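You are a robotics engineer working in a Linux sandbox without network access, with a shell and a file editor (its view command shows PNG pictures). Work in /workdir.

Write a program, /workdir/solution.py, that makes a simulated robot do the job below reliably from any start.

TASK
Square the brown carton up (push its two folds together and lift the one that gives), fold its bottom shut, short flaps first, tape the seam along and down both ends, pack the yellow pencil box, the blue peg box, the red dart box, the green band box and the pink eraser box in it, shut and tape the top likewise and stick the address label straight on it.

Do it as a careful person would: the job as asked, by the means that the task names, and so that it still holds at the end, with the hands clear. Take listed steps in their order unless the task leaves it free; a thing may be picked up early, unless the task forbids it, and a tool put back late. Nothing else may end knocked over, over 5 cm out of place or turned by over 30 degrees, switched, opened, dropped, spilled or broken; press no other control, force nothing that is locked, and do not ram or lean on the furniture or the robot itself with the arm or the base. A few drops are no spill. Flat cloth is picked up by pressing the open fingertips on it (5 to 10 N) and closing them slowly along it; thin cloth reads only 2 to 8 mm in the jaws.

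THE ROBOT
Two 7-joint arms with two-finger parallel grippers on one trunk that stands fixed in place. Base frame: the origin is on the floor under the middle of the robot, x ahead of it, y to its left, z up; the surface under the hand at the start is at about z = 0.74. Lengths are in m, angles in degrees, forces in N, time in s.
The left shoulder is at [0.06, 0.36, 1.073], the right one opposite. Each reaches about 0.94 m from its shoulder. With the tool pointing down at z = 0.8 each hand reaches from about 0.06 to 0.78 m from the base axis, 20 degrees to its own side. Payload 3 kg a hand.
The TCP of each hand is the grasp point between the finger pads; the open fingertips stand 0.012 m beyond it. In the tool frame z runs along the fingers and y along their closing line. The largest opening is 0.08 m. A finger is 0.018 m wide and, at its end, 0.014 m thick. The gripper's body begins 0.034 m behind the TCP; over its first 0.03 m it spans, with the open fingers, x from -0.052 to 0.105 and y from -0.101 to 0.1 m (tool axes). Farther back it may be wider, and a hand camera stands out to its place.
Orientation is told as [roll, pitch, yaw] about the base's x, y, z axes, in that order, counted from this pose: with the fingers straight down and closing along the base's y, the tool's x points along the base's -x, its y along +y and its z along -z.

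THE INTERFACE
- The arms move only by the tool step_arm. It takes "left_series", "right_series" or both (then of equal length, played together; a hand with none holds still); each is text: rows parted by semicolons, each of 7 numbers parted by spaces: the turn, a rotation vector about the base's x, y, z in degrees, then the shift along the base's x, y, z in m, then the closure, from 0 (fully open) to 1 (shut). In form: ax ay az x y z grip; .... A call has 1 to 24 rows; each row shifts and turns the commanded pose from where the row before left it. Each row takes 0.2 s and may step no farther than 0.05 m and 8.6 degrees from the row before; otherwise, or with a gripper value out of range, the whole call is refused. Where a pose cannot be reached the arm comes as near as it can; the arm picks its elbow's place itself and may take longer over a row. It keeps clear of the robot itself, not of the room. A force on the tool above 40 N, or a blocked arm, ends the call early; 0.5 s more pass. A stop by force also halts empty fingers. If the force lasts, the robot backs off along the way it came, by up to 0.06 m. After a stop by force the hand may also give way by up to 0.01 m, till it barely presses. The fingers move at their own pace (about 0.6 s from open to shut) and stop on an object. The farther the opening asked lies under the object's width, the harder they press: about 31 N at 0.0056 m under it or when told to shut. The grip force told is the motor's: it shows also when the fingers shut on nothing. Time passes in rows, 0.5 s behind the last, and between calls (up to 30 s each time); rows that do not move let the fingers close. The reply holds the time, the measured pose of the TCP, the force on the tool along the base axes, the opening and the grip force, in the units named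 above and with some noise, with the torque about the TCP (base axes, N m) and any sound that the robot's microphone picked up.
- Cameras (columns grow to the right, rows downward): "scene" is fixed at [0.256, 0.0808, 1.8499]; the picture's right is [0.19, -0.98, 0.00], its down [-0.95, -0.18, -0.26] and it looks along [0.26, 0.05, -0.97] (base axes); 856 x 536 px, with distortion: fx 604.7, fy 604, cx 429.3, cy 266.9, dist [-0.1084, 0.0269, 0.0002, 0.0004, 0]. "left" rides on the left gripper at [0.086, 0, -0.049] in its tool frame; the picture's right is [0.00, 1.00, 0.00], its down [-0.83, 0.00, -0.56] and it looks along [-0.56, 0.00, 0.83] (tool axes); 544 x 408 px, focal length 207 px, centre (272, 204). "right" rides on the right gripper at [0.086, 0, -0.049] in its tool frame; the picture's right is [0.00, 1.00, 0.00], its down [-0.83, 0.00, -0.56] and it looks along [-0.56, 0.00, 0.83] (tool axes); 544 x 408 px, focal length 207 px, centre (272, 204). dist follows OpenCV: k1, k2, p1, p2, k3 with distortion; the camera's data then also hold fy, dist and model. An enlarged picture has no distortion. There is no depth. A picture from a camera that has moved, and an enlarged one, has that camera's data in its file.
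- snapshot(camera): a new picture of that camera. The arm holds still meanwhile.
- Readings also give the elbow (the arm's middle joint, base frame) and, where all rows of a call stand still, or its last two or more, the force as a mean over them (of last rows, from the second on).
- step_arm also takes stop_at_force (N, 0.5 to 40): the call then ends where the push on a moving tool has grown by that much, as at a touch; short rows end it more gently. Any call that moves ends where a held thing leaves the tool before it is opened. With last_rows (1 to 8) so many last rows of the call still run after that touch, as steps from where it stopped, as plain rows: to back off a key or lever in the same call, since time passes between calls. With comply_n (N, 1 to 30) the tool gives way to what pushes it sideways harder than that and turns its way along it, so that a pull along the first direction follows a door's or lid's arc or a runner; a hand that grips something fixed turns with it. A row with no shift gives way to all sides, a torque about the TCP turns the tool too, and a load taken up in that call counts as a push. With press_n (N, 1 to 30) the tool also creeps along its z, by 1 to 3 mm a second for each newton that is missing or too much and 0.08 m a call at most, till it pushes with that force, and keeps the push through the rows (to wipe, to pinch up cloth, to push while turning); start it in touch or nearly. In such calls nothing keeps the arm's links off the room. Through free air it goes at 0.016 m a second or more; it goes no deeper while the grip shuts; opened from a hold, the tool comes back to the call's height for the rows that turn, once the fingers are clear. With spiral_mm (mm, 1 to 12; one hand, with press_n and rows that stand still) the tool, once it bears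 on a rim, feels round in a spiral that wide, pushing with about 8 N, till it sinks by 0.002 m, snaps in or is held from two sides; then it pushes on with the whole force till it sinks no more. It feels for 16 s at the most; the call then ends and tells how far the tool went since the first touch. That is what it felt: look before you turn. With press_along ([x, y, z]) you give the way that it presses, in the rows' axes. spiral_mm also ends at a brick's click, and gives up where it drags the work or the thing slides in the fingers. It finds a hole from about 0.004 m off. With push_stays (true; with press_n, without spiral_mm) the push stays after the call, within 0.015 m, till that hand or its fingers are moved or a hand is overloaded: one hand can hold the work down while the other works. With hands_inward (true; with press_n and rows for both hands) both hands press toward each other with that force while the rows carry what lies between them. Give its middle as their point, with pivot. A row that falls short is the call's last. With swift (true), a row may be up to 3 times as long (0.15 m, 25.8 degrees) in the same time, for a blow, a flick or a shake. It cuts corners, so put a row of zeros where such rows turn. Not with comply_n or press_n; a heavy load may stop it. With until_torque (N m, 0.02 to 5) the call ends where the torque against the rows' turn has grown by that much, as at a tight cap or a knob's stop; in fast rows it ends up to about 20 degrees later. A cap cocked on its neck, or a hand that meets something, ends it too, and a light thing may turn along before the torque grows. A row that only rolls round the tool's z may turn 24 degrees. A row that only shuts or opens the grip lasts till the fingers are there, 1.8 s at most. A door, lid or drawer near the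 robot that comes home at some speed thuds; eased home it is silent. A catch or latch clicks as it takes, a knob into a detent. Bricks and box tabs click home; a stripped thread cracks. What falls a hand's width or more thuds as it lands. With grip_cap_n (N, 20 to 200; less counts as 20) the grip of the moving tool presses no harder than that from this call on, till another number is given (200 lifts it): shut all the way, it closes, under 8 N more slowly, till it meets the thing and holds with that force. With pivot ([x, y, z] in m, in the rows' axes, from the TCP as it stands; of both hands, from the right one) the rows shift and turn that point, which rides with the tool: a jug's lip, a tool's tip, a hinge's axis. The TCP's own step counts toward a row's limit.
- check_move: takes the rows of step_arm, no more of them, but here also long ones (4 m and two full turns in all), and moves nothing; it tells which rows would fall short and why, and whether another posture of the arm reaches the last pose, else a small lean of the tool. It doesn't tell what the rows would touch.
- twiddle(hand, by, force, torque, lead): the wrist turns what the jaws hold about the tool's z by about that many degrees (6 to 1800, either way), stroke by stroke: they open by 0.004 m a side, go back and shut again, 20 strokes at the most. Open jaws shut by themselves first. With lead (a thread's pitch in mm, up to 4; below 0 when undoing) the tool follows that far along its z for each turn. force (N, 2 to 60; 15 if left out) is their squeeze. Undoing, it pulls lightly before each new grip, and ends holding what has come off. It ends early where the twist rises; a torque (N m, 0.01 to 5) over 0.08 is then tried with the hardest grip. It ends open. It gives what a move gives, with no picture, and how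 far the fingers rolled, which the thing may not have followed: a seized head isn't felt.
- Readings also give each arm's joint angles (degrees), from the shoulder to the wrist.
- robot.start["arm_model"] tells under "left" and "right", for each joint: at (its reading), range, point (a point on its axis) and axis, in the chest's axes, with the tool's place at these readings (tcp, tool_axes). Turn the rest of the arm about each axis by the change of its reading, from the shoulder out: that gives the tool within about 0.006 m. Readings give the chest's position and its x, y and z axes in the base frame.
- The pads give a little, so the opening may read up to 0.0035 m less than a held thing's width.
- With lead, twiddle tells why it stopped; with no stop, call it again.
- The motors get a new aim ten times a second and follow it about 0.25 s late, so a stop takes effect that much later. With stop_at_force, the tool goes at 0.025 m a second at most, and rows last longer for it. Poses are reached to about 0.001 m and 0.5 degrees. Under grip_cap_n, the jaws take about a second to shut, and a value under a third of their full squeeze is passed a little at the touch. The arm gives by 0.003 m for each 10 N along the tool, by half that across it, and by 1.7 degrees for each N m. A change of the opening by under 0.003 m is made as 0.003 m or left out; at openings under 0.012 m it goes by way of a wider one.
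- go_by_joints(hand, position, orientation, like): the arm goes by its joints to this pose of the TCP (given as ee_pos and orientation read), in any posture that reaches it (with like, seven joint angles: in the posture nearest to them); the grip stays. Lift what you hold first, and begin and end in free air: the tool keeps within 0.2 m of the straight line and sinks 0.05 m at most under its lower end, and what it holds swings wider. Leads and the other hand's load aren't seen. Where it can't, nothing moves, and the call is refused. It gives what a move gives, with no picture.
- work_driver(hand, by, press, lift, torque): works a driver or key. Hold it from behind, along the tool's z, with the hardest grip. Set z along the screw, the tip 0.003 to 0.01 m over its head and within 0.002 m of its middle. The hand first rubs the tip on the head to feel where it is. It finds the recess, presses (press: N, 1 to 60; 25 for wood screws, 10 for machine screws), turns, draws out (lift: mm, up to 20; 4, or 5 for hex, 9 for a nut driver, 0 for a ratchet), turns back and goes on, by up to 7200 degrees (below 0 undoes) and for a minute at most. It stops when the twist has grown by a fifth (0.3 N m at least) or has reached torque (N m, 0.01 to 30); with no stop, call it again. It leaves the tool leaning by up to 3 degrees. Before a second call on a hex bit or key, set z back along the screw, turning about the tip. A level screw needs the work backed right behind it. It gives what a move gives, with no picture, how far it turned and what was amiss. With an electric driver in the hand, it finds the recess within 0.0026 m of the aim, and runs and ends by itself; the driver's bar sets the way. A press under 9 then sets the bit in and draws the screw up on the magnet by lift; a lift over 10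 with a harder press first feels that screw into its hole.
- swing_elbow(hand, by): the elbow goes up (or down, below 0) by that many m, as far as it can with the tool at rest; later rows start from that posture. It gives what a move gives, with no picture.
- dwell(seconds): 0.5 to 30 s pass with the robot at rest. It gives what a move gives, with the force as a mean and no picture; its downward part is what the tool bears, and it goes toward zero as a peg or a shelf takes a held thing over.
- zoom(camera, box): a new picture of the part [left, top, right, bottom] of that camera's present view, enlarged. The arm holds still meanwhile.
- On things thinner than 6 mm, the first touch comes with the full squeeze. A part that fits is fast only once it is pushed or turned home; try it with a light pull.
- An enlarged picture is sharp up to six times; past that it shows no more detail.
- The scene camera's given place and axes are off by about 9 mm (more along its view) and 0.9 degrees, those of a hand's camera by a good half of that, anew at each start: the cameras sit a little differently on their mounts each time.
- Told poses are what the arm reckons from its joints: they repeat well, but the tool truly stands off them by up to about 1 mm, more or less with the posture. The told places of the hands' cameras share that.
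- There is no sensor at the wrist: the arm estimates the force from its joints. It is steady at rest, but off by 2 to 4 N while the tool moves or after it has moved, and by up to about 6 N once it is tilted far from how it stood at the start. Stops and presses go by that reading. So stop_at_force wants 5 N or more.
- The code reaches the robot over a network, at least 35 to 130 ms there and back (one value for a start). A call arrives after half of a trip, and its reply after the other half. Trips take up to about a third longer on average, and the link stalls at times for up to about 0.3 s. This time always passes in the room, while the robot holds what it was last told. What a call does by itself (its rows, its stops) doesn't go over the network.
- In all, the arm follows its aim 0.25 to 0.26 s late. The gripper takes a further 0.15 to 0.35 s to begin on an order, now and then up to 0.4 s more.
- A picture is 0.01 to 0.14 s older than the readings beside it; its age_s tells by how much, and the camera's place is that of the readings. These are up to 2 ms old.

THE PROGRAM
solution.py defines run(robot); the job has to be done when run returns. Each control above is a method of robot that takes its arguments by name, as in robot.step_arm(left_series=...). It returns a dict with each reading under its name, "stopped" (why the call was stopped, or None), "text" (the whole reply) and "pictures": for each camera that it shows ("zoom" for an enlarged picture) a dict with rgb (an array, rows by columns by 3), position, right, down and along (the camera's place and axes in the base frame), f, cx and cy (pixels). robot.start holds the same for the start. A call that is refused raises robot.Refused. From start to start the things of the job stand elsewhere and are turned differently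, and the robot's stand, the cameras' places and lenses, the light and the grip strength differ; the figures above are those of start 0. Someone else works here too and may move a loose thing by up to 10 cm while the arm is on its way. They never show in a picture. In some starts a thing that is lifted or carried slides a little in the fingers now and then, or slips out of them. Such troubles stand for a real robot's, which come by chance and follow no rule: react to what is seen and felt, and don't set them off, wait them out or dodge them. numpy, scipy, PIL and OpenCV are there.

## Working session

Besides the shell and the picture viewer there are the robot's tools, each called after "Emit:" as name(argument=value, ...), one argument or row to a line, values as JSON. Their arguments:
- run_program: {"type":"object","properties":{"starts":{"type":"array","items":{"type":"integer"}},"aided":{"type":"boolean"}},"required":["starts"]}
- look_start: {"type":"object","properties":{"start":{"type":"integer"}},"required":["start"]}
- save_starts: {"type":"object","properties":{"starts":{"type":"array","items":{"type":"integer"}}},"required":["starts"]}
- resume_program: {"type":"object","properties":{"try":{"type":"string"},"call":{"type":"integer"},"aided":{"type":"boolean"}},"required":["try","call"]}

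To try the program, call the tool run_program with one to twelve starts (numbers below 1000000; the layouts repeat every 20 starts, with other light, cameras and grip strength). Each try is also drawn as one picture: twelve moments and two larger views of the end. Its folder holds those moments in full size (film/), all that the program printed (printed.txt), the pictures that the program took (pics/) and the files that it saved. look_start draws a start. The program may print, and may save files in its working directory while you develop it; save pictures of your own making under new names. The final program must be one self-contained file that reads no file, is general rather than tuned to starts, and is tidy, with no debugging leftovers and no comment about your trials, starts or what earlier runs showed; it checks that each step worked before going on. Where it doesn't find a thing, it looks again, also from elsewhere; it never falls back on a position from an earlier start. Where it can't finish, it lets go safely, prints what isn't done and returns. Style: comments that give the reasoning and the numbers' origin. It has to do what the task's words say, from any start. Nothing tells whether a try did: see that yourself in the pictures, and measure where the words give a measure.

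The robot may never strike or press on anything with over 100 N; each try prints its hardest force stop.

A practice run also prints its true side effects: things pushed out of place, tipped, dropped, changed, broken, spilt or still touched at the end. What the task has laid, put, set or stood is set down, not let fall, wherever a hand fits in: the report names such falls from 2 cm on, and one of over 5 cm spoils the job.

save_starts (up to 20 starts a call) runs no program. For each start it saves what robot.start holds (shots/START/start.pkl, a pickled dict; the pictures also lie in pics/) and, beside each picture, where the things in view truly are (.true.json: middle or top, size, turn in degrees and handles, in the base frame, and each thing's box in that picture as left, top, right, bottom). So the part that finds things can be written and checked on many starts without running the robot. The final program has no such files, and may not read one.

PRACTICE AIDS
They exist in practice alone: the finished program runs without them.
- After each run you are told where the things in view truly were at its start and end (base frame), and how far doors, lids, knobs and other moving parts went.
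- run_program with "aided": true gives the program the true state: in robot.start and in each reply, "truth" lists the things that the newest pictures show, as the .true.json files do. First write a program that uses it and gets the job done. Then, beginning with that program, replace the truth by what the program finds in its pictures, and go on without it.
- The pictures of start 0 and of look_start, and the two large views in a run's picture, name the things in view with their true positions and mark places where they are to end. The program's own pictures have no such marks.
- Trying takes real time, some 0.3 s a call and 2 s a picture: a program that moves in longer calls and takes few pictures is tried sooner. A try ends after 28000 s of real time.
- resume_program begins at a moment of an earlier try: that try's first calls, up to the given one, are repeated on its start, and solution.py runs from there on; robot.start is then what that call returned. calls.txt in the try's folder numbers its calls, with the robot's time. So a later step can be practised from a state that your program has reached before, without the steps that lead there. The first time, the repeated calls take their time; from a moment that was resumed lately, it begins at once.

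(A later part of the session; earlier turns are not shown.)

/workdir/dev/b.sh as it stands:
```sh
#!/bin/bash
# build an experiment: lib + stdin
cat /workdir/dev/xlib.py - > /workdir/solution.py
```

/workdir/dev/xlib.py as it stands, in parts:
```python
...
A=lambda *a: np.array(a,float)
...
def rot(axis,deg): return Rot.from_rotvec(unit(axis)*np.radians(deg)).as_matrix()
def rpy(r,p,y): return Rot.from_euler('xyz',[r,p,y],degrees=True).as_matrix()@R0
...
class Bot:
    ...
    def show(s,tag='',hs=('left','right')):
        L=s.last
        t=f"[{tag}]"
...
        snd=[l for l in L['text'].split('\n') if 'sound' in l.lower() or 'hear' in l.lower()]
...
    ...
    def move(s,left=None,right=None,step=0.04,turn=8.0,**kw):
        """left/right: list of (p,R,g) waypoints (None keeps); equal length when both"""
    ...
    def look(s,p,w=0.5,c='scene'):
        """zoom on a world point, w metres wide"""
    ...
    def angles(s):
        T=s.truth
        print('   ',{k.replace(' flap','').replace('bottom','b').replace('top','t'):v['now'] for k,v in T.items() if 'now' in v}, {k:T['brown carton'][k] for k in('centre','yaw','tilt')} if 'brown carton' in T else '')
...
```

Emit:
run_program(
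  starts=[8],
  aided=true,
)

```text
start 8: the program ran to its end; ended at 23 s after 23 calls; force stops 2, the hardest at 40 N; side effects: kit carton is still touched; kit carton right is still touched; kit carton back is still touched; kit carton left is still touched; picture: runs/012_start8/film.png
truly, at the start (base frame, m): brown carton middle [0.478, 0.02, 0.742], turned -90.0 degrees; yellow pencil box middle [0.41, 0.441, 0.754], turned 4.0 degrees; brown carton inside top [0.438, 0.02, 0.813], turned -90.0 degrees; blue peg box middle [0.413, 0.356, 0.76], turned 4.0 degrees; red dart box middle [0.422, 0.272, 0.755], turned 4.0 degrees; green band box middle [0.521, 0.415, 0.761], turned 4.0 degrees; pink eraser box middle [0.528, 0.315, 0.757], turned 4.0 degrees; address label middle [0.522, -0.485, 0.815], turned -90.0 degrees; brown carton back top flap middle [0.559, -0.12, 0.751], turned to 0.0 degrees (shut 90.0, open 0.0); brown carton front top flap middle [0.559, 0.02, 0.742], turned to 0.0 degrees (shut 90.0, open 0.0); brown carton left top flap middle [0.555, 0.05, 0.748], turned to 0.0 degrees (shut 90.0, open 0.0); brown carton back wall middle [0.478, -0.12, 0.751], turned to 178.0 degrees (shut 90.0, open 0.0); brown carton left wall middle [0.478, 0.05, 0.748], turned to 2.0 degrees (shut 90.0, open 0.0); carton leaflet middle [0.788, -0.055, 0.873], turned -90.0 degrees; brown carton back bottom flap middle [0.397, -0.12, 0.751], turned to 0.0 degrees (shut 90.0, open 0.0); brown carton front bottom flap middle [0.397, 0.02, 0.742], turned to 0.0 degrees (shut 90.0, open 0.0)
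truly, at the end (base frame, m): brown carton middle [0.478, -0.021, 0.745], turned -90.0 degrees; yellow pencil box middle [0.41, 0.441, 0.754], turned 4.0 degrees; brown carton inside top [0.439, -0.023, 0.817], turned -90.0 degrees; blue peg box middle [0.413, 0.356, 0.76], turned 4.0 degrees; red dart box middle [0.422, 0.272, 0.755], turned 4.0 degrees; green band box middle [0.521, 0.415, 0.761], turned 4.0 degrees; pink eraser box middle [0.528, 0.315, 0.757], turned 4.0 degrees; address label middle [0.522, -0.485, 0.815], turned -90.0 degrees; brown carton left wall middle [0.478, 0.023, 0.792], turned to 37.2 degrees (shut 90.0, open 0.0); brown carton back wall middle [0.479, -0.135, 0.83], turned to 142.8 degrees (shut 90.0, open 0.0); brown carton left top flap middle [0.556, 0.023, 0.792], turned to 0.0 degrees (shut 90.0, open 0.0); brown carton left bottom flap middle [0.401, 0.023, 0.792], turned to 0.0 degrees (shut 90.0, open 0.0); red tape gun middle [0.504, -0.324, 0.769], turned 0.0 degrees; brown carton right bottom flap middle [0.401, -0.179, 0.783], turned to -0.0 degrees (shut 90.0, open 0.0); brown carton back top flap middle [0.56, -0.135, 0.83], turned to 0.0 degrees (shut 90.0, open 0.0); brown carton back bottom flap middle [0.397, -0.135, 0.83], turned to 0.0 degrees (shut 90.0, open 0.0)
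truly, parts that move: brown carton back top flap turns from 90 (shut) to 0 (open) degrees: 0 at the start, 0 to 0 on the way, 0 at the end; brown carton front top flap turns from 90 (shut) to 0 (open) degrees: 0 at the start, 0 to 0.2 on the way, 0.2 at the end; brown carton left top flap turns from 90 (shut) to 0 (open) degrees: 0 at the start, 0 to 0 on the way, 0 at the end; brown carton back wall turns from 90 (shut) to 0 (open) degrees: 178 at the start, 102 to 178 on the way, 142.8 at the end; brown carton left wall turns from 90 (shut) to 0 (open) degrees: 2 at the start, 2 to 78 on the way, 37.2 at the end; brown carton back bottom flap turns from 90 (shut) to 0 (open) degrees: 0 at the start, 0 to 0 on the way, 0 at the end; brown carton front bottom flap turns from 90 (shut) to 0 (open) degrees: 0 at the start, 0 to 0 on the way, 0 at the end; brown carton left bottom flap turns from 90 (shut) to 0 (open) degrees: 0 at the start, 0 to 0 on the way, 0 at the end
[(2, 0, -0.005)] |L (478,136,754) e(-0.5,-0.6,-0.5) F(1.0,0.7,-0.6) w40 |R (477,-234,760) e(-0.8,0.0,-0.8) F(-1.0,0.1,1.2) w40 
[(2, 0, 0.009)] |L (479,130,754) e(0.7,8.4,-0.7) F(-0.3,22.8,2.2) w40 |R (478,-228,759) e(-0.2,-7.8,-1.7) F(-1.7,-19.9,1.3) w40 
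[(10, 8, 0.009)] |L (479,128,781) e(1.1,7.7,-0.8) F(0.1,21.1,-0.2) w40 |R (478,-228,758) e(-0.4,-7.5,-2.2) F(-1.2,-20.7,0.0) w40 
[(16, 14, 0.003)] |L (478,126,802) e(0.4,2.6,-0.8) F(1.6,6.5,-0.8) w40 |R (478,-229,759) e(0.2,-2.2,-1.7) F(-2.0,-4.3,-0.2) w40 
[(22, 14, 0.001)] |L (478,126,802) e(0.1,1.6,-0.8) F(2.3,6.8,-0.9) w40 |R (477,-230,770) e(-1.0,-2.3,-2.1) F(0.1,-4.8,-1.0) w40 
[(30, 12, 0)] |L (477,131,795) e(-0.7,3.5,-0.9) F(0.9,9.2,0.9) w40 |R (477,-226,792) e(-0.8,-2.8,-1.8) F(-2.1,-6.9,-1.4) w40 
[(36, 6, 0)] |L (478,134,774) e(0.1,2.1,-1.3) F(1.3,5.8,-2.2) w40 |R (478,-214,819) e(0.5,-1.8,-0.9) F(-0.1,-3.8,0.9) w40 
[(40, 0, 0)] |L (477,136,754) e(0.0,0.0,0.0) F(1.3,2.9,-1.7) w40 |R (478,-201,835) e(0.0,0.0,0.0) F(-1.6,0.5,0.9) w40 STOP:stopped in row 2 (left hand): the force on the tool passed its limit at 40 N (the readings
    {'left wall': 32.7, 'left t': 0.0, 'left b': 0.0, 'back wall': 147.3, 'right b': -0.0, 'back t': 0.0, 'back b': 0.0, 'front t': 0.2} {'centre': [0.477, 0.025, 0.743], 'yaw': -90.0, 'tilt': 1}
[(50, 0, 0)] |L (479,128,754) e(0.0,0.0,0.0) F(1.9,2.3,-0.6) w40 |R (478,-200,847) e(0.0,0.0,0.0) F(-0.1,-0.4,1.0) w40 STOP:stopped in row 2 (left hand): the force on the tool passed its limit at 40 N (the readings
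[(60, 0, 0)] |L (479,109,755) e(1.3,3.5,-0.1) F(0.7,10.5,-1.5) w40 |R (479,-193,870) e(0.9,-1.4,3.2) F(-0.3,-7.0,9.8) w40 
[(70, 0, 0)] |L (480,95,756) e(1.6,3.5,0.4) F(2.7,11.9,-1.1) w40 |R (480,-186,882) e(1.7,-1.1,5.3) F(-0.4,-5.8,12.7) w40 
[(80, 0, 0)] |L (479,95,756) e(1.1,3.1,0.1) F(0.8,12.2,-2.7) w40 |R (480,-162,891) e(2.1,-0.2,7.6) F(-1.5,-4.9,17.4) w40 
    {'left wall': 78.0, 'left t': 0.0, 'left b': 0.0, 'back wall': 102.0, 'right b': -0.0, 'back b': 0.0, 'back t': 0.0, 'front t': 0.2} {'centre': [0.479, -0.019, 0.746], 'yaw': -90.0, 'tilt': 2}
70 112.3
60 122.7
50 132.9
40 142.8
```

```bash
cd /workdir
dev/b.sh <<'E'
def run(robot):
    b=Bot(robot); C=A(.478,-.08,.83); t=.0035; x=.478
    R0_=rpy(0,0,-90)
    b.move(left=(A(x,.14,.85),R0_,.5),right=(A(x,-.234,.87),R0_,.5))
    def st(th,ps,pre,m=-.08,tl=10,dz=0):
        th,ps=np.radians([th,ps]); o=t*max(np.sin(ps),np.sin(th-ps))
        L=A(x,m+.2*np.cos(ps)+o-pre,.741+.2*np.sin(ps)+.018*np.sin(np.radians(tl))); R=A(x,m-.14*np.cos(th-ps)-o+pre,.7372+.14*np.sin(th-ps)+dz)
        Q=rot(X,-tl)@R0_
        return (L-Q@A(-.009,0,.012),Q),(R-R0_@A(.009,0,.012),R0_)
    def to(*a,**k):
        l,r=st(*a,**k); b.move(left=l,right=r,step=.012); b.show(a)
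    to(2,0,-.005); to(2,0,.01); to(10,8,.01); to(16,14,.002); to(22,12,.001,dz=.002); to(28,6,0,dz=.003); to(34,0,0,dz=.003); to(40,0,0,dz=.003)
    b.look(C,.5); b.angles()
    to(50,0,0,m=-.095,tl=10,dz=.002); to(60,0,0,m=-.11,tl=20,dz=.002); to(70,0,0,m=-.125,tl=28,dz=.002); to(80,0,0,m=-.125,tl=30,dz=.002)
    b.look(C,.5); b.angles()
    for th in(70,60,50,40):
        l,r=st(th,0,0,m=-.125,tl=30,dz=0); b.move(right=r,step=.008)
        b.look(C,.5); print(th,b.truth['back wall']['now'])
E
```

```text
(no output)
```

Emit:
run_program(
  starts=[8],
  aided=true,
)

```text
start 8: the program ran to its end; ended at 22 s after 23 calls; force stops 0; side effects: kit carton back is still touched; picture: runs/013_start8/film.png
truly, at the start (base frame, m): brown carton middle [0.478, 0.02, 0.742], turned -90.0 degrees; yellow pencil box middle [0.41, 0.441, 0.754], turned 4.0 degrees; brown carton inside top [0.438, 0.02, 0.813], turned -90.0 degrees; blue peg box middle [0.413, 0.356, 0.76], turned 4.0 degrees; red dart box middle [0.422, 0.272, 0.755], turned 4.0 degrees; green band box middle [0.521, 0.415, 0.761], turned 4.0 degrees; pink eraser box middle [0.528, 0.315, 0.757], turned 4.0 degrees; address label middle [0.522, -0.485, 0.815], turned -90.0 degrees; brown carton back top flap middle [0.559, -0.12, 0.751], turned to 0.0 degrees (shut 90.0, open 0.0); brown carton front top flap middle [0.559, 0.02, 0.742], turned to 0.0 degrees (shut 90.0, open 0.0); brown carton left top flap middle [0.555, 0.05, 0.748], turned to 0.0 degrees (shut 90.0, open 0.0); brown carton back wall middle [0.478, -0.12, 0.751], turned to 178.0 degrees (shut 90.0, open 0.0); brown carton left wall middle [0.478, 0.05, 0.748], turned to 2.0 degrees (shut 90.0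, open 0.0); carton leaflet middle [0.788, -0.055, 0.873], turned -90.0 degrees; brown carton back bottom flap middle [0.397, -0.12, 0.751], turned to 0.0 degrees (shut 90.0, open 0.0); brown carton front bottom flap middle [0.397, 0.02, 0.742], turned to 0.0 degrees (shut 90.0, open 0.0)
truly, at the end (base frame, m): brown carton middle [0.478, -0.021, 0.742], turned -90.0 degrees; yellow pencil box middle [0.41, 0.441, 0.754], turned 4.0 degrees; brown carton inside top [0.438, -0.021, 0.813], turned -90.0 degrees; blue peg box middle [0.413, 0.356, 0.76], turned 4.0 degrees; red dart box middle [0.422, 0.272, 0.755], turned 4.0 degrees; green band box middle [0.521, 0.415, 0.761], turned 4.0 degrees; pink eraser box middle [0.528, 0.315, 0.757], turned 4.0 degrees; address label middle [0.522, -0.485, 0.815], turned -90.0 degrees; brown carton left wall middle [0.478, 0.023, 0.786], turned to 35.6 degrees (shut 90.0, open 0.0); brown carton left bottom flap middle [0.401, 0.023, 0.786], turned to 0.0 degrees (shut 90.0, open 0.0); brown carton left top flap middle [0.555, 0.023, 0.786], turned to 0.0 degrees (shut 90.0, open 0.0); brown carton back wall middle [0.478, -0.135, 0.827], turned to 144.4 degrees (shut 90.0, open 0.0); brown carton right bottom flap middle [0.401, -0.179, 0.783], turned to -0.0 degrees (shut 90.0, open 0.0); red tape gun middle [0.504, -0.324, 0.769], turned 0.0 degrees; brown carton back bottom flap middle [0.397, -0.135, 0.827], turned to 0.0 degrees (shut 90.0, open 0.0); brown carton back top flap middle [0.559, -0.135, 0.827], turned to 0.0 degrees (shut 90.0, open 0.0)
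truly, parts that move: brown carton back top flap turns from 90 (shut) to 0 (open) degrees: 0 at the start, 0 to 0 on the way, 0 at the end; brown carton front top flap turns from 90 (shut) to 0 (open) degrees: 0 at the start, 0 to 0 on the way, 0 at the end; brown carton left top flap turns from 90 (shut) to 0 (open) degrees: 0 at the start, 0 to 0 on the way, 0 at the end; brown carton back wall turns from 90 (shut) to 0 (open) degrees: 178 at the start, 99.2 to 178 on the way, 144.4 at the end; brown carton left wall turns from 90 (shut) to 0 (open) degrees: 2 at the start, 2 to 80.8 on the way, 35.6 at the end; brown carton back bottom flap turns from 90 (shut) to 0 (open) degrees: 0 at the start, 0 to 0 on the way, 0 at the end; brown carton front bottom flap turns from 90 (shut) to 0 (open) degrees: 0 at the start, 0 to 0 on the way, 0 at the end; brown carton left bottom flap turns from 90 (shut) to 0 (open) degrees: 0 at the start, 0 to 0 on the way, 0 at the end
[(2, 0, -0.005)] |L (478,136,754) e(-0.2,-0.2,-0.4) F(0.3,0.4,-1.0) w40 |R (478,-235,753) e(0.1,-0.6,-1.0) F(0.0,0.6,1.3) w40 
[(2, 0, 0.01)] |L (479,130,754) e(1.0,8.6,-0.2) F(0.3,24.1,4.3) w40 |R (478,-228,753) e(-0.4,-9.2,-1.1) F(-1.5,-24.2,4.2) w40 
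[(10, 8, 0.01)] |L (479,128,781) e(1.0,8.5,-0.8) F(2.1,23.2,0.9) w40 |R (478,-228,753) e(-0.4,-8.9,-1.5) F(-0.8,-23.8,3.0) w40 
[(16, 14, 0.002)] |L (478,126,802) e(-0.2,2.1,-0.3) F(1.3,6.5,-0.5) w40 |R (477,-229,753) e(-0.8,-1.4,-1.1) F(-1.8,-3.9,0.0) w40 
[(22, 12, 0.001)] |L (478,129,795) e(-0.2,2.6,-1.4) F(2.7,6.3,-0.4) w40 |R (478,-229,774) e(-0.5,-2.1,-1.7) F(-1.0,-3.6,-0.5) w40 
[(28, 6, 0)] |L (478,134,774) e(-0.2,2.3,-1.2) F(1.2,8.2,-0.3) w40 |R (478,-223,804) e(-0.1,-3.0,-0.9) F(-2.3,-5.8,-0.4) w40 
[(34, 0, 0)] |L (478,137,754) e(-0.3,4.1,-0.2) F(0.5,12.5,0.9) w40 |R (478,-210,830) e(0.0,-3.3,-0.2) F(-0.3,-8.7,3.2) w40 
[(40, 0, 0)] |L (477,135,754) e(-0.6,1.9,-0.5) F(1.0,6.1,-0.5) w40 |R (478,-199,842) e(-0.3,-0.7,-0.6) F(0.2,-0.6,2.1) w40 
    {'left wall': 33.7, 'left b': 0.0, 'left t': 0.0, 'back wall': 146.3, 'right b': -0.0, 'back b': 0.0, 'front b': 0.0, 'back t': 0.0} {'centre': [0.478, 0.024, 0.747], 'yaw': -90.0, 'tilt': 3}
[(50, 0, 0)] |L (478,120,754) e(-0.2,1.5,-0.5) F(0.7,4.1,-0.2) w40 |R (478,-197,857) e(-0.3,-0.0,-1.3) F(-0.3,-2.2,0.4) w40 
[(60, 0, 0)] |L (478,106,755) e(-0.2,0.3,-0.4) F(0.5,3.2,-1.7) w40 |R (478,-192,871) e(0.0,-0.5,-1.1) F(-1.5,-1.1,0.9) w40 
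[(70, 0, 0)] |L (477,91,755) e(-0.8,-0.6,-0.5) F(1.2,2.2,-1.2) w40 |R (478,-186,882) e(-0.1,-0.4,-0.6) F(-0.3,0.4,1.4) w40 
[(80, 0, 0)] |L (478,93,755) e(-0.5,0.4,-0.6) F(0.3,1.9,-0.8) w40 |R (478,-162,888) e(-0.3,0.3,-0.7) F(-0.6,-1.8,0.4) w40 
    {'left wall': 80.8, 'left b': 0.0, 'left t': 0.0, 'right b': -0.0, 'back wall': 99.2, 'back b': 0.0, 'back t': 0.0, 'front b': 0.0} {'centre': [0.478, -0.023, 0.745], 'yaw': -90.0, 'tilt': 2}
70 109.6
60 120.6
50 130.6
40 144.4
```

```bash
cd /workdir
dev/b.sh <<'E'
def run(robot):
    b=Bot(robot); C=A(.478,-.06,.86); t=.0035; x=.478
    R0_=rpy(0,0,-90)
    b.move(left=(A(x,.14,.85),R0_,.3),right=(A(x,-.234,.87),R0_,.3))
    def st(th,ps,pre,m=-.08,tl=10,tr=0,dz=0):
        th,ps=np.radians([th,ps]); o=t*max(np.sin(ps),np.sin(th-ps))
        L=A(x,m+.2*np.cos(ps)+o-pre,.7441+.2*np.sin(ps)+dz); R=A(x,m-.14*np.cos(th-ps)-o+pre,.7372+.14*np.sin(th-ps)+dz)
        Q=rot(X,-tl)@R0_; P=rot(X,tr)@R0_
        return (L-Q@A(-.009,0,.012),Q),(R-P@A(.009,0,.012),P)
    def to(*a,**k):
        l,r=st(*a,**k); b.move(left=l,right=r,step=.015); b.show(a)
    def dia(th,**k):
        return st(th,th/2,0,m=-.08,tl=max(10,th/2-35),tr=max(0,th/2-22),dz=.002,**k)
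    to(2,0,-.005); to(2,0,.01); to(10,8,.01); to(16,14,.002); to(24,16,.001,dz=.002); to(32,18,0,dz=.002)
    cur=32
    def goto(th):
        nonlocal cur
        ls,rs=zip(*[dia(a) for a in np.linspace(cur,th,int(abs(th-cur)/4)+2)[1:]]); b.move(left=list(ls),right=list(rs),step=.015); cur=th
        b.look(C,.6); T=b.truth; w=[T[k]['now'] for k in('left wall','right wall') if k in T]+[180-T[k]['now'] for k in('back wall',) if k in T]
        b.show(f'{th} is {w[:1]}')
    for th in(60,100,70,55,120,90,75,60,140,110,95,80,65): goto(th)
E
```

```text
(no output)
```

Emit:
run_program(
  starts=[8],
  aided=true,
)

```text
start 8: the program ran to its end; ended at 39 s after 33 calls; force stops 1, the hardest at 40 N; side effects: none; picture: runs/014_start8/film.png
truly, at the start (base frame, m): brown carton middle [0.478, 0.02, 0.742], turned -90.0 degrees; yellow pencil box middle [0.41, 0.441, 0.754], turned 4.0 degrees; brown carton inside top [0.438, 0.02, 0.813], turned -90.0 degrees; blue peg box middle [0.413, 0.356, 0.76], turned 4.0 degrees; red dart box middle [0.422, 0.272, 0.755], turned 4.0 degrees; green band box middle [0.521, 0.415, 0.761], turned 4.0 degrees; pink eraser box middle [0.528, 0.315, 0.757], turned 4.0 degrees; address label middle [0.522, -0.485, 0.815], turned -90.0 degrees; brown carton back top flap middle [0.559, -0.12, 0.751], turned to 0.0 degrees (shut 90.0, open 0.0); brown carton front top flap middle [0.559, 0.02, 0.742], turned to 0.0 degrees (shut 90.0, open 0.0); brown carton left top flap middle [0.555, 0.05, 0.748], turned to 0.0 degrees (shut 90.0, open 0.0); brown carton back wall middle [0.478, -0.12, 0.751], turned to 178.0 degrees (shut 90.0, open 0.0); brown carton left wall middle [0.478, 0.05, 0.748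], turned to 2.0 degrees (shut 90.0, open 0.0); carton leaflet middle [0.788, -0.055, 0.873], turned -90.0 degrees; brown carton back bottom flap middle [0.397, -0.12, 0.751], turned to 0.0 degrees (shut 90.0, open 0.0); brown carton front bottom flap middle [0.397, 0.02, 0.742], turned to 0.0 degrees (shut 90.0, open 0.0)
truly, at the end (base frame, m): brown carton middle [0.476, 0.026, 0.742], turned -89.0 degrees; yellow pencil box middle [0.41, 0.441, 0.754], turned 4.0 degrees; brown carton inside top [0.437, 0.026, 0.813], turned -89.0 degrees; blue peg box middle [0.413, 0.356, 0.76], turned 4.0 degrees; red dart box middle [0.422, 0.272, 0.755], turned 4.0 degrees; green band box middle [0.521, 0.415, 0.761], turned 4.0 degrees; pink eraser box middle [0.528, 0.315, 0.757], turned 4.0 degrees; address label middle [0.522, -0.485, 0.815], turned -90.0 degrees; brown carton left wall middle [0.476, 0.07, 0.785], turned to 34.7 degrees (shut 90.0, open 0.0); brown carton left top flap middle [0.553, 0.071, 0.785], turned to 0.1 degrees (shut 90.0, open 0.0); brown carton left bottom flap middle [0.398, 0.069, 0.785], turned to 0.0 degrees (shut 90.0, open 0.0); brown carton right bottom flap middle [0.401, -0.133, 0.782], turned to 0.0 degrees (shut 90.0, open 0.0); brown carton right top flap middle [0.555, -0.131, 0.782], turned to 0.0 degrees (shut 90.0, open 0.0); brown carton back wall middle [0.477, -0.089, 0.825], turned to 145.3 degrees (shut 90.0, open 0.0); red tape gun middle [0.504, -0.324, 0.769], turned 0.0 degrees; brown carton back bottom flap middle [0.396, -0.089, 0.825], turned to 0.0 degrees (shut 90.0, open 0.0)
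truly, parts that move: brown carton back top flap turns from 90 (shut) to 0 (open) degrees: 0 at the start, 0 to 0 on the way, 0 at the end; brown carton front top flap turns from 90 (shut) to 0 (open) degrees: 0 at the start, 0 to 0 on the way, 0 at the end; brown carton left top flap turns from 90 (shut) to 0 (open) degrees: 0 at the start, 0 to 0.1 on the way, 0.1 at the end; brown carton back wall turns from 90 (shut) to 0 (open) degrees: 178 at the start, 82.7 to 178 on the way, 145.3 at the end; brown carton left wall turns from 90 (shut) to 0 (open) degrees: 2 at the start, 2 to 97.3 on the way, 34.7 at the end; brown carton back bottom flap turns from 90 (shut) to 0 (open) degrees: 0 at the start, 0 to 0 on the way, 0 at the end; brown carton front bottom flap turns from 90 (shut) to 0 (open) degrees: 0 at the start, 0 to 0.1 on the way, 0.1 at the end; brown carton left bottom flap turns from 90 (shut) to 0 (open) degrees: 0 at the start, 0 to 0 on the way, 0 at the end
[(2, 0, -0.005)] |L (478,136,754) e(0.0,0.0,0.0) F(1.7,1.2,-0.1) w56 |R (478,-233,754) e(0.0,0.0,0.0) F(-0.6,1.2,2.7) w56 STOP:stopped in row 8 (left hand): the force on the tool passed its limit at 40 N (the readings
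[(2, 0, 0.01)] |L (479,130,754) e(0.8,9.0,-0.1) F(1.3,26.1,1.0) w56 |R (477,-228,754) e(-0.8,-9.3,-0.5) F(-2.7,-23.5,4.7) w56 
[(10, 8, 0.01)] |L (479,128,782) e(1.0,8.3,0.2) F(1.4,24.0,0.7) w56 |R (477,-228,753) e(-1.0,-9.0,-1.4) F(-2.0,-22.1,0.8) w56 
[(16, 14, 0.002)] |L (478,125,802) e(0.2,1.3,-0.3) F(1.1,3.9,-1.8) w56 |R (478,-230,752) e(-0.3,-2.4,-1.6) F(-1.8,-3.4,-0.1) w56 
[(24, 16, 0.001)] |L (479,126,811) e(0.6,2.3,-0.3) F(1.1,7.0,-1.6) w56 |R (477,-230,768) e(-0.9,-2.9,-2.2) F(-0.9,-5.8,-0.6) w56 
[(32, 18, 0)] |L (478,126,819) e(0.2,3.8,0.7) F(2.3,11.3,-0.2) w56 |R (477,-230,783) e(-1.2,-4.2,-1.9) F(0.8,-9.0,-0.3) w56 
[60 is [56.6]] |L (478,107,856) e(-0.1,0.8,0.1) F(1.2,4.1,-2.2) w56 |R (477,-215,819) e(-0.7,-1.2,-1.0) F(-1.3,-0.9,0.0) w56 
[100 is [97.3]] |L (478,64,909) e(-0.1,0.9,0.8) F(0.3,2.3,-0.7) w56 |R (478,-186,853) e(-0.5,-0.0,0.1) F(-0.6,-0.7,-0.3) w56 
[70 is [67.8]] |L (478,97,871) e(0.2,0.3,-0.1) F(0.4,1.2,0.2) w56 |R (478,-209,828) e(0.0,-0.4,-0.8) F(-0.5,-0.3,0.3) w56 
[55 is [35.1]] |L (478,111,849) e(0.1,0.6,0.3) F(2.0,-0.9,1.3) w56 |R (477,-216,814) e(-0.6,-0.6,-0.6) F(-1.0,1.9,1.8) w56 
[120 is [34.7]] |L (478,36,927) e(-0.2,-0.1,0.4) F(1.5,1.4,-1.2) w56 |R (478,-168,864) e(-0.5,-0.2,-0.4) F(0.2,0.1,0.6) w56 
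[90 is [34.7]] |L (478,75,898) e(0.2,0.4,0.5) F(0.1,-1.1,0.3) w56 |R (477,-194,845) e(-0.8,0.4,-0.5) F(-2.0,1.4,0.9) w56 
[75 is [34.7]] |L (478,92,879) e(0.3,-0.0,0.7) F(0.9,-1.1,-0.2) w56 |R (478,-205,833) e(-0.4,0.5,-0.4) F(-0.2,3.7,0.5) w56 
[60 is [34.7]] |L (478,107,856) e(0.3,0.7,-0.2) F(1.1,-1.3,0.5) w56 |R (477,-214,819) e(-0.9,-0.0,-0.4) F(-0.4,0.3,0.2) w56 
[140 is [34.7]] |L (478,6,939) e(0.2,0.1,0.5) F(1.2,1.3,-0.5) w56 |R (478,-146,872) e(-0.4,-0.1,-0.3) F(-1.2,2.5,-0.6) w56 
[110 is [34.7]] |L (478,51,918) e(0.1,0.7,0.4) F(2.1,-0.4,0.8) w56 |R (478,-178,859) e(-0.5,-0.4,-0.4) F(0.4,4.1,0.9) w56 
[95 is [34.7]] |L (478,70,904) e(-0.1,0.4,0.3) F(1.8,0.8,-0.4) w56 |R (478,-190,849) e(-0.3,0.1,-0.1) F(-0.2,2.0,1.2) w56 
[80 is [34.7]] |L (478,87,885) e(0.3,0.7,0.3) F(1.9,-1.1,-0.6) w56 |R (478,-202,838) e(0.2,-0.0,0.1) F(0.0,2.7,-0.7) w56 
[65 is [34.7]] |L (478,101,864) e(0.2,-0.3,0.5) F(1.8,-0.2,1.1) w56 |R (478,-212,824) e(0.1,-0.6,-0.8) F(-0.3,1.3,0.7) w56
```

```bash
cd /workdir; ls; cat dev/xlib.py; cat dev/b.sh; ls runs
```

```text
dev
pics
runs
shots
show_true.py
solution.py
start0
import numpy as np, cv2, json, math
from scipy.spatial.transform import Rotation as Rot
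np.set_printoptions(precision=4, suppress=True, linewidth=200)
A=lambda *a: np.array(a,float)
R0=np.diag([-1.,1.,-1.])
X,Y,Z=np.eye(3)
def unit(v): v=np.asarray(v,float); return v/np.linalg.norm(v)
def rot(axis,deg): return Rot.from_rotvec(unit(axis)*np.radians(deg)).as_matrix()
def rpy(r,p,y): return Rot.from_euler('xyz',[r,p,y],degrees=True).as_matrix()@R0
def to_rpy(R): return Rot.from_matrix(R@R0.T).as_euler('xyz',degrees=True)
def frame(z,x=None,y=None):
    z=unit(z)
    if x is not None:
        x=unit(x-z*np.dot(x,z)); y=np.cross(z,x)
    else:
        y=unit(y-z*np.dot(y,z)); x=np.cross(y,z)
    return np.c_[x,y,z]
def f3(v,n=1): return '('+','.join(f'{x:.{n}f}' for x in v)+')'
class Bot:
    def __init__(s,robot):
        s.r=robot; s.last=None; s.p={}; s.R={}; s.g={}; s.n=0
        st=robot.start
        if 'left_ee_pos' not in st: st=robot.dwell(seconds=0.5)
        s.take(st); s.sync('left'); s.sync('right')
        for h in('left','right'): s.g[h]=1.0 if st[h+'_gripper_force']>5 else float(np.clip(1-st[h+'_width']/0.08,0,1))
    def take(s,r):
        if 'left_ee_pos' in r: s.last=r
        return r
    def pos(s,h): return np.array(s.last[h+'_ee_pos'])
    def ori(s,h): return rpy(*s.last[h+'_orientation'])
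    def F(s,h): return np.array(s.last.get(h+'_mean force',s.last[h+'_ft_force']))
    def sync(s,h): s.p[h]=s.pos(h); s.R[h]=s.ori(h)
    def show(s,tag='',hs=('left','right')):
        L=s.last
        t=f"[{tag}]"
        for h in hs: t+=f" |{h[0].upper()} {f3(s.pos(h)*1000,0)} e{f3((s.pos(h)-s.p[h])*1000)} F{f3(s.F(h))} w{L[h+'_width']*1000:.0f}"
        snd=[l for l in L['text'].split('\n') if 'sound' in l.lower() or 'hear' in l.lower()]
        print(t, ('STOP:'+str(L['stopped'])[:90]) if L['stopped'] else '', *snd)
    def joints(s,h,p,R,like=None):
        kw={} if like is None else {'like':[float(v) for v in like]}
        r=s.take(s.r.go_by_joints(hand=h,position=[float(v) for v in p],orientation=[float(v) for v in to_rpy(R)],**kw))
        s.sync(h); return r
    def move(s,left=None,right=None,step=0.04,turn=8.0,**kw):
        """left/right: list of (p,R,g) waypoints (None keeps); equal length when both"""
        ways={h:w for h,w in(('left',left),('right',right)) if w is not None}
        ways={h:([w] if isinstance(w,tuple) else w) for h,w in ways.items()}
        n=max(len(w) for w in ways.values())
        cur={h:(s.p[h],s.R[h],s.g[h]) for h in ways}; rows={h:[] for h in ways}
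        for i in range(n):
            tg={}
            for h,w in ways.items():
                q=list(w[min(i,len(w)-1)])+[None]*2
                tg[h]=tuple(cur[h][k] if q[k] is None else (np.asarray(q[k],float) if k<2 else q[k]) for k in range(3))
            m=1
            for h in ways:
                w=Rot.from_matrix(tg[h][1]@cur[h][1].T).as_rotvec(degrees=True)
                m=max(m,math.ceil(np.linalg.norm(tg[h][0]-cur[h][0])/step-1e-6),math.ceil(np.linalg.norm(w)/turn-1e-6))
            for h in ways:
                w=Rot.from_matrix(tg[h][1]@cur[h][1].T).as_rotvec(degrees=True)
                for k in range(1,m+1):
                    rows[h].append((cur[h][0]+(tg[h][0]-cur[h][0])*k/m,Rot.from_rotvec(w*k/m,degrees=True).as_matrix()@cur[h][1],tg[h][2]))
                cur[h]=tg[h]
        N=len(next(iter(rows.values())))
        for a in range(0,N,24):
            args={}
            for h in ways:
                p,R=s.p[h],s.R[h]; t=[]
                for q,Q,g in rows[h][a:a+24]:
                    w=Rot.from_matrix(Q@R.T).as_rotvec(degrees=True)
                    t.append(' '.join(f'{v:.4f}' for v in w)+' '+' '.join(f'{v:.6f}' for v in q-p)+f' {g:.4f}'); p,R=q,Q
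                args[h+'_series']='; '.join(t); s.p[h],s.R[h],s.g[h]=p,R,g
            r=s.take(s.r.step_arm(**args,**kw))
            if r['stopped'] or kw.get('press_n') or kw.get('comply_n'):
                for h in ways: s.sync(h)
            if r['stopped']: break
        return r
    def go(s,h,p=None,R=None,g=None,**kw): return s.move(**{h:(p,R,g)},**kw)
    def by(s,h,d,**kw): return s.go(h,s.p[h]+np.asarray(d,float),**kw)
    def wait(s,t=0.5): return s.take(s.r.dwell(seconds=t))
    def snap(s,c='scene'):
        r=s.r.snapshot(camera=c); s.truth={t['name'].replace('brown carton ',''):t for t in r.get('truth',[])}; return r['pictures'][c]
    def look(s,p,w=0.5,c='scene'):
        """zoom on a world point, w metres wide"""
        if c=='scene':
            if not hasattr(s,'cam'):
                s.cam=s.r.start.get('pictures',{}).get('scene') or s.snap()
            k=s.cam
        else:
            R=s.ori(c); k=dict(position=s.pos(c)+R@A(.086,0,-.049),right=R@Y,down=R@A(-.827,0,-.562),along=R@A(-.562,0,.827),f=206.9,cx=272,cy=204)
        d=np.asarray(p)-k['position']; z=d@k['along']; u=k['cx']+k['f']*(d@k['right'])/z; v=k['cy']+k['f']*(d@k['down'])/z; a=k['f']*w/2/z
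        W,H=(856,536) if c=='scene' else (544,408); b=a*H/W
        u=min(max(u,a),W-a); v=min(max(v,b),H-b)
        r=s.r.zoom(camera=c,box=[int(max(0,u-a)),int(max(0,v-b)),int(min(W,u+a)),int(min(H,v+b))])
        s.truth={t['name'].replace('brown carton ',''):t for t in r.get('truth',[])}
        return r['pictures']['zoom']
    def angles(s):
        T=s.truth
        print('   ',{k.replace(' flap','').replace('bottom','b').replace('top','t'):v['now'] for k,v in T.items() if 'now' in v}, {k:T['brown carton'][k] for k in('centre','yaw','tilt')} if 'brown carton' in T else '')
CAM_P=A(.086,0,-.049); CAM_R=np.c_[Y,A(-.8268,0,-.5625),A(-.5625,0,.8268)]
def cam_pose(eye,target,down):
    """tool pose that puts the hand camera at eye, looking at target, picture-down along down"""
    Rc=frame(np.asarray(target,float)-eye,y=np.asarray(down,float)); R=Rc@CAM_R.T
    return np.asarray(eye)-R@CAM_P,R
#!/bin/bash
# build an experiment: lib + stdin
cat /workdir/dev/xlib.py - > /workdir/solution.py
002_start2
003_start8
004_start8
005_start8
006_start8
007_start8
008_start8
009_start8
010_start8
011_start8
012_start8
013_start8
014_start8
```

```bash
cd /workdir; sed -n '/^def run/,$p' solution.py; cat dev/mont.py; cat dev/rect.py; cat show_true.py
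```

```text
def run(robot):
    b=Bot(robot); C=A(.478,-.06,.86); t=.0035; x=.478
    R0_=rpy(0,0,-90)
    b.move(left=(A(x,.14,.85),R0_,.3),right=(A(x,-.234,.87),R0_,.3))
    def st(th,ps,pre,m=-.08,tl=10,tr=0,dz=0):
        th,ps=np.radians([th,ps]); o=t*max(np.sin(ps),np.sin(th-ps))
        L=A(x,m+.2*np.cos(ps)+o-pre,.7441+.2*np.sin(ps)+dz); R=A(x,m-.14*np.cos(th-ps)-o+pre,.7372+.14*np.sin(th-ps)+dz)
        Q=rot(X,-tl)@R0_; P=rot(X,tr)@R0_
        return (L-Q@A(-.009,0,.012),Q),(R-P@A(.009,0,.012),P)
    def to(*a,**k):
        l,r=st(*a,**k); b.move(left=l,right=r,step=.015); b.show(a)
    def dia(th,**k):
        return st(th,th/2,0,m=-.08,tl=max(10,th/2-35),tr=max(0,th/2-22),dz=.002,**k)
    to(2,0,-.005); to(2,0,.01); to(10,8,.01); to(16,14,.002); to(24,16,.001,dz=.002); to(32,18,0,dz=.002)
    cur=32
    def goto(th):
        nonlocal cur
        ls,rs=zip(*[dia(a) for a in np.linspace(cur,th,int(abs(th-cur)/4)+2)[1:]]); b.move(left=list(ls),right=list(rs),step=.015); cur=th
        b.look(C,.6); T=b.truth; w=[T[k]['now'] for k in('left wall','right wall') if k in T]+[180-T[k]['now'] for k in('back wall',) if k in T]
        b.show(f'{th} is {w[:1]}')
    for th in(60,100,70,55,120,90,75,60,140,110,95,80,65): goto(th)
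import sys,glob,os
from PIL import Image,ImageDraw
# usage: mont.py run(or 'last') cols width [indices or pattern]
run=sys.argv[1]
if run=='last': run=sorted(glob.glob('/workdir/runs/*'),key=os.path.getmtime)[-1]
elif not os.path.isdir(run): run=glob.glob(f'/workdir/runs/{run}*')[0]
cols=int(sys.argv[2]); W=int(sys.argv[3])
fs=[f for f in sorted(glob.glob(run+'/pics/*.png')) if not os.path.basename(f).startswith('000')]
sel=sys.argv[4:]
if sel:
    if sel[0]=='film': fs=sorted(glob.glob(run+'/film/*.png'))
    elif ':' in sel[0]:
        a,b=sel[0].split(':'); fs=fs[int(a) if a else None:int(b) if b else None]
    elif sel[0].isdigit(): fs=[f for f in fs if int(os.path.basename(f).split('_')[0]) in map(int,sel)]
    else: fs=[f for f in fs if sel[0] in f]
ims=[Image.open(f).convert('RGB') for f in fs]
H=max(int(i.size[1]*W/i.size[0]) for i in ims)
rows=(len(ims)+cols-1)//cols
M=Image.new('RGB',(cols*W,rows*H))
for k,(f,i) in enumerate(zip(fs,ims)):
    i=i.resize((W,int(i.size[1]*W/i.size[0])),Image.LANCZOS); ImageDraw.Draw(i).text((3,3),os.path.basename(f)[:-4],fill=(255,255,0),stroke_width=1,stroke_fill=(0,0,0))
    M.paste(i,(k%cols*W,k//cols*H))
M.save('/workdir/pics/m.png'); print(run,len(ims),M.size)
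import pickle,numpy as np,cv2,json
def rect(p,z=0.74,x0=0.0,x1=1.2,y0=-0.9,y1=0.9,res=0.004):
    xs=np.arange(x1,x0,-res); ys=np.arange(y1,y0,-res)
    P=np.stack(np.broadcast_arrays(xs[:,None],ys[None,:],z),-1)-p['position']
    a=P@p['right']/(P@p['along']); b=P@p['down']/(P@p['along']); r=a*a+b*b; k=p.get('dist',[0,0]); s=1+k[0]*r+k[1]*r*r
    return cv2.remap(p['rgb'],(p['cx']+p['f']*a*s).astype('f4'),(p['cy']+p.get('fy',p['f'])*b*s).astype('f4'),cv2.INTER_LINEAR)
import json,sys,glob
for s in map(int,sys.argv[1:]):
    seen={}
    for c in ['scene','left','right']:
        for t in json.load(open(f'shots/{s}/pics/000_{c}.true.json'))['things']:
            t.pop('box',None); seen[t['name']]=t
    print('---',s)
    for n,t in seen.items():
        if 'flap' in n or 'wall' in n: continue
        print('  ',n,{k:v for k,v in t.items() if k not in('name',)})
```

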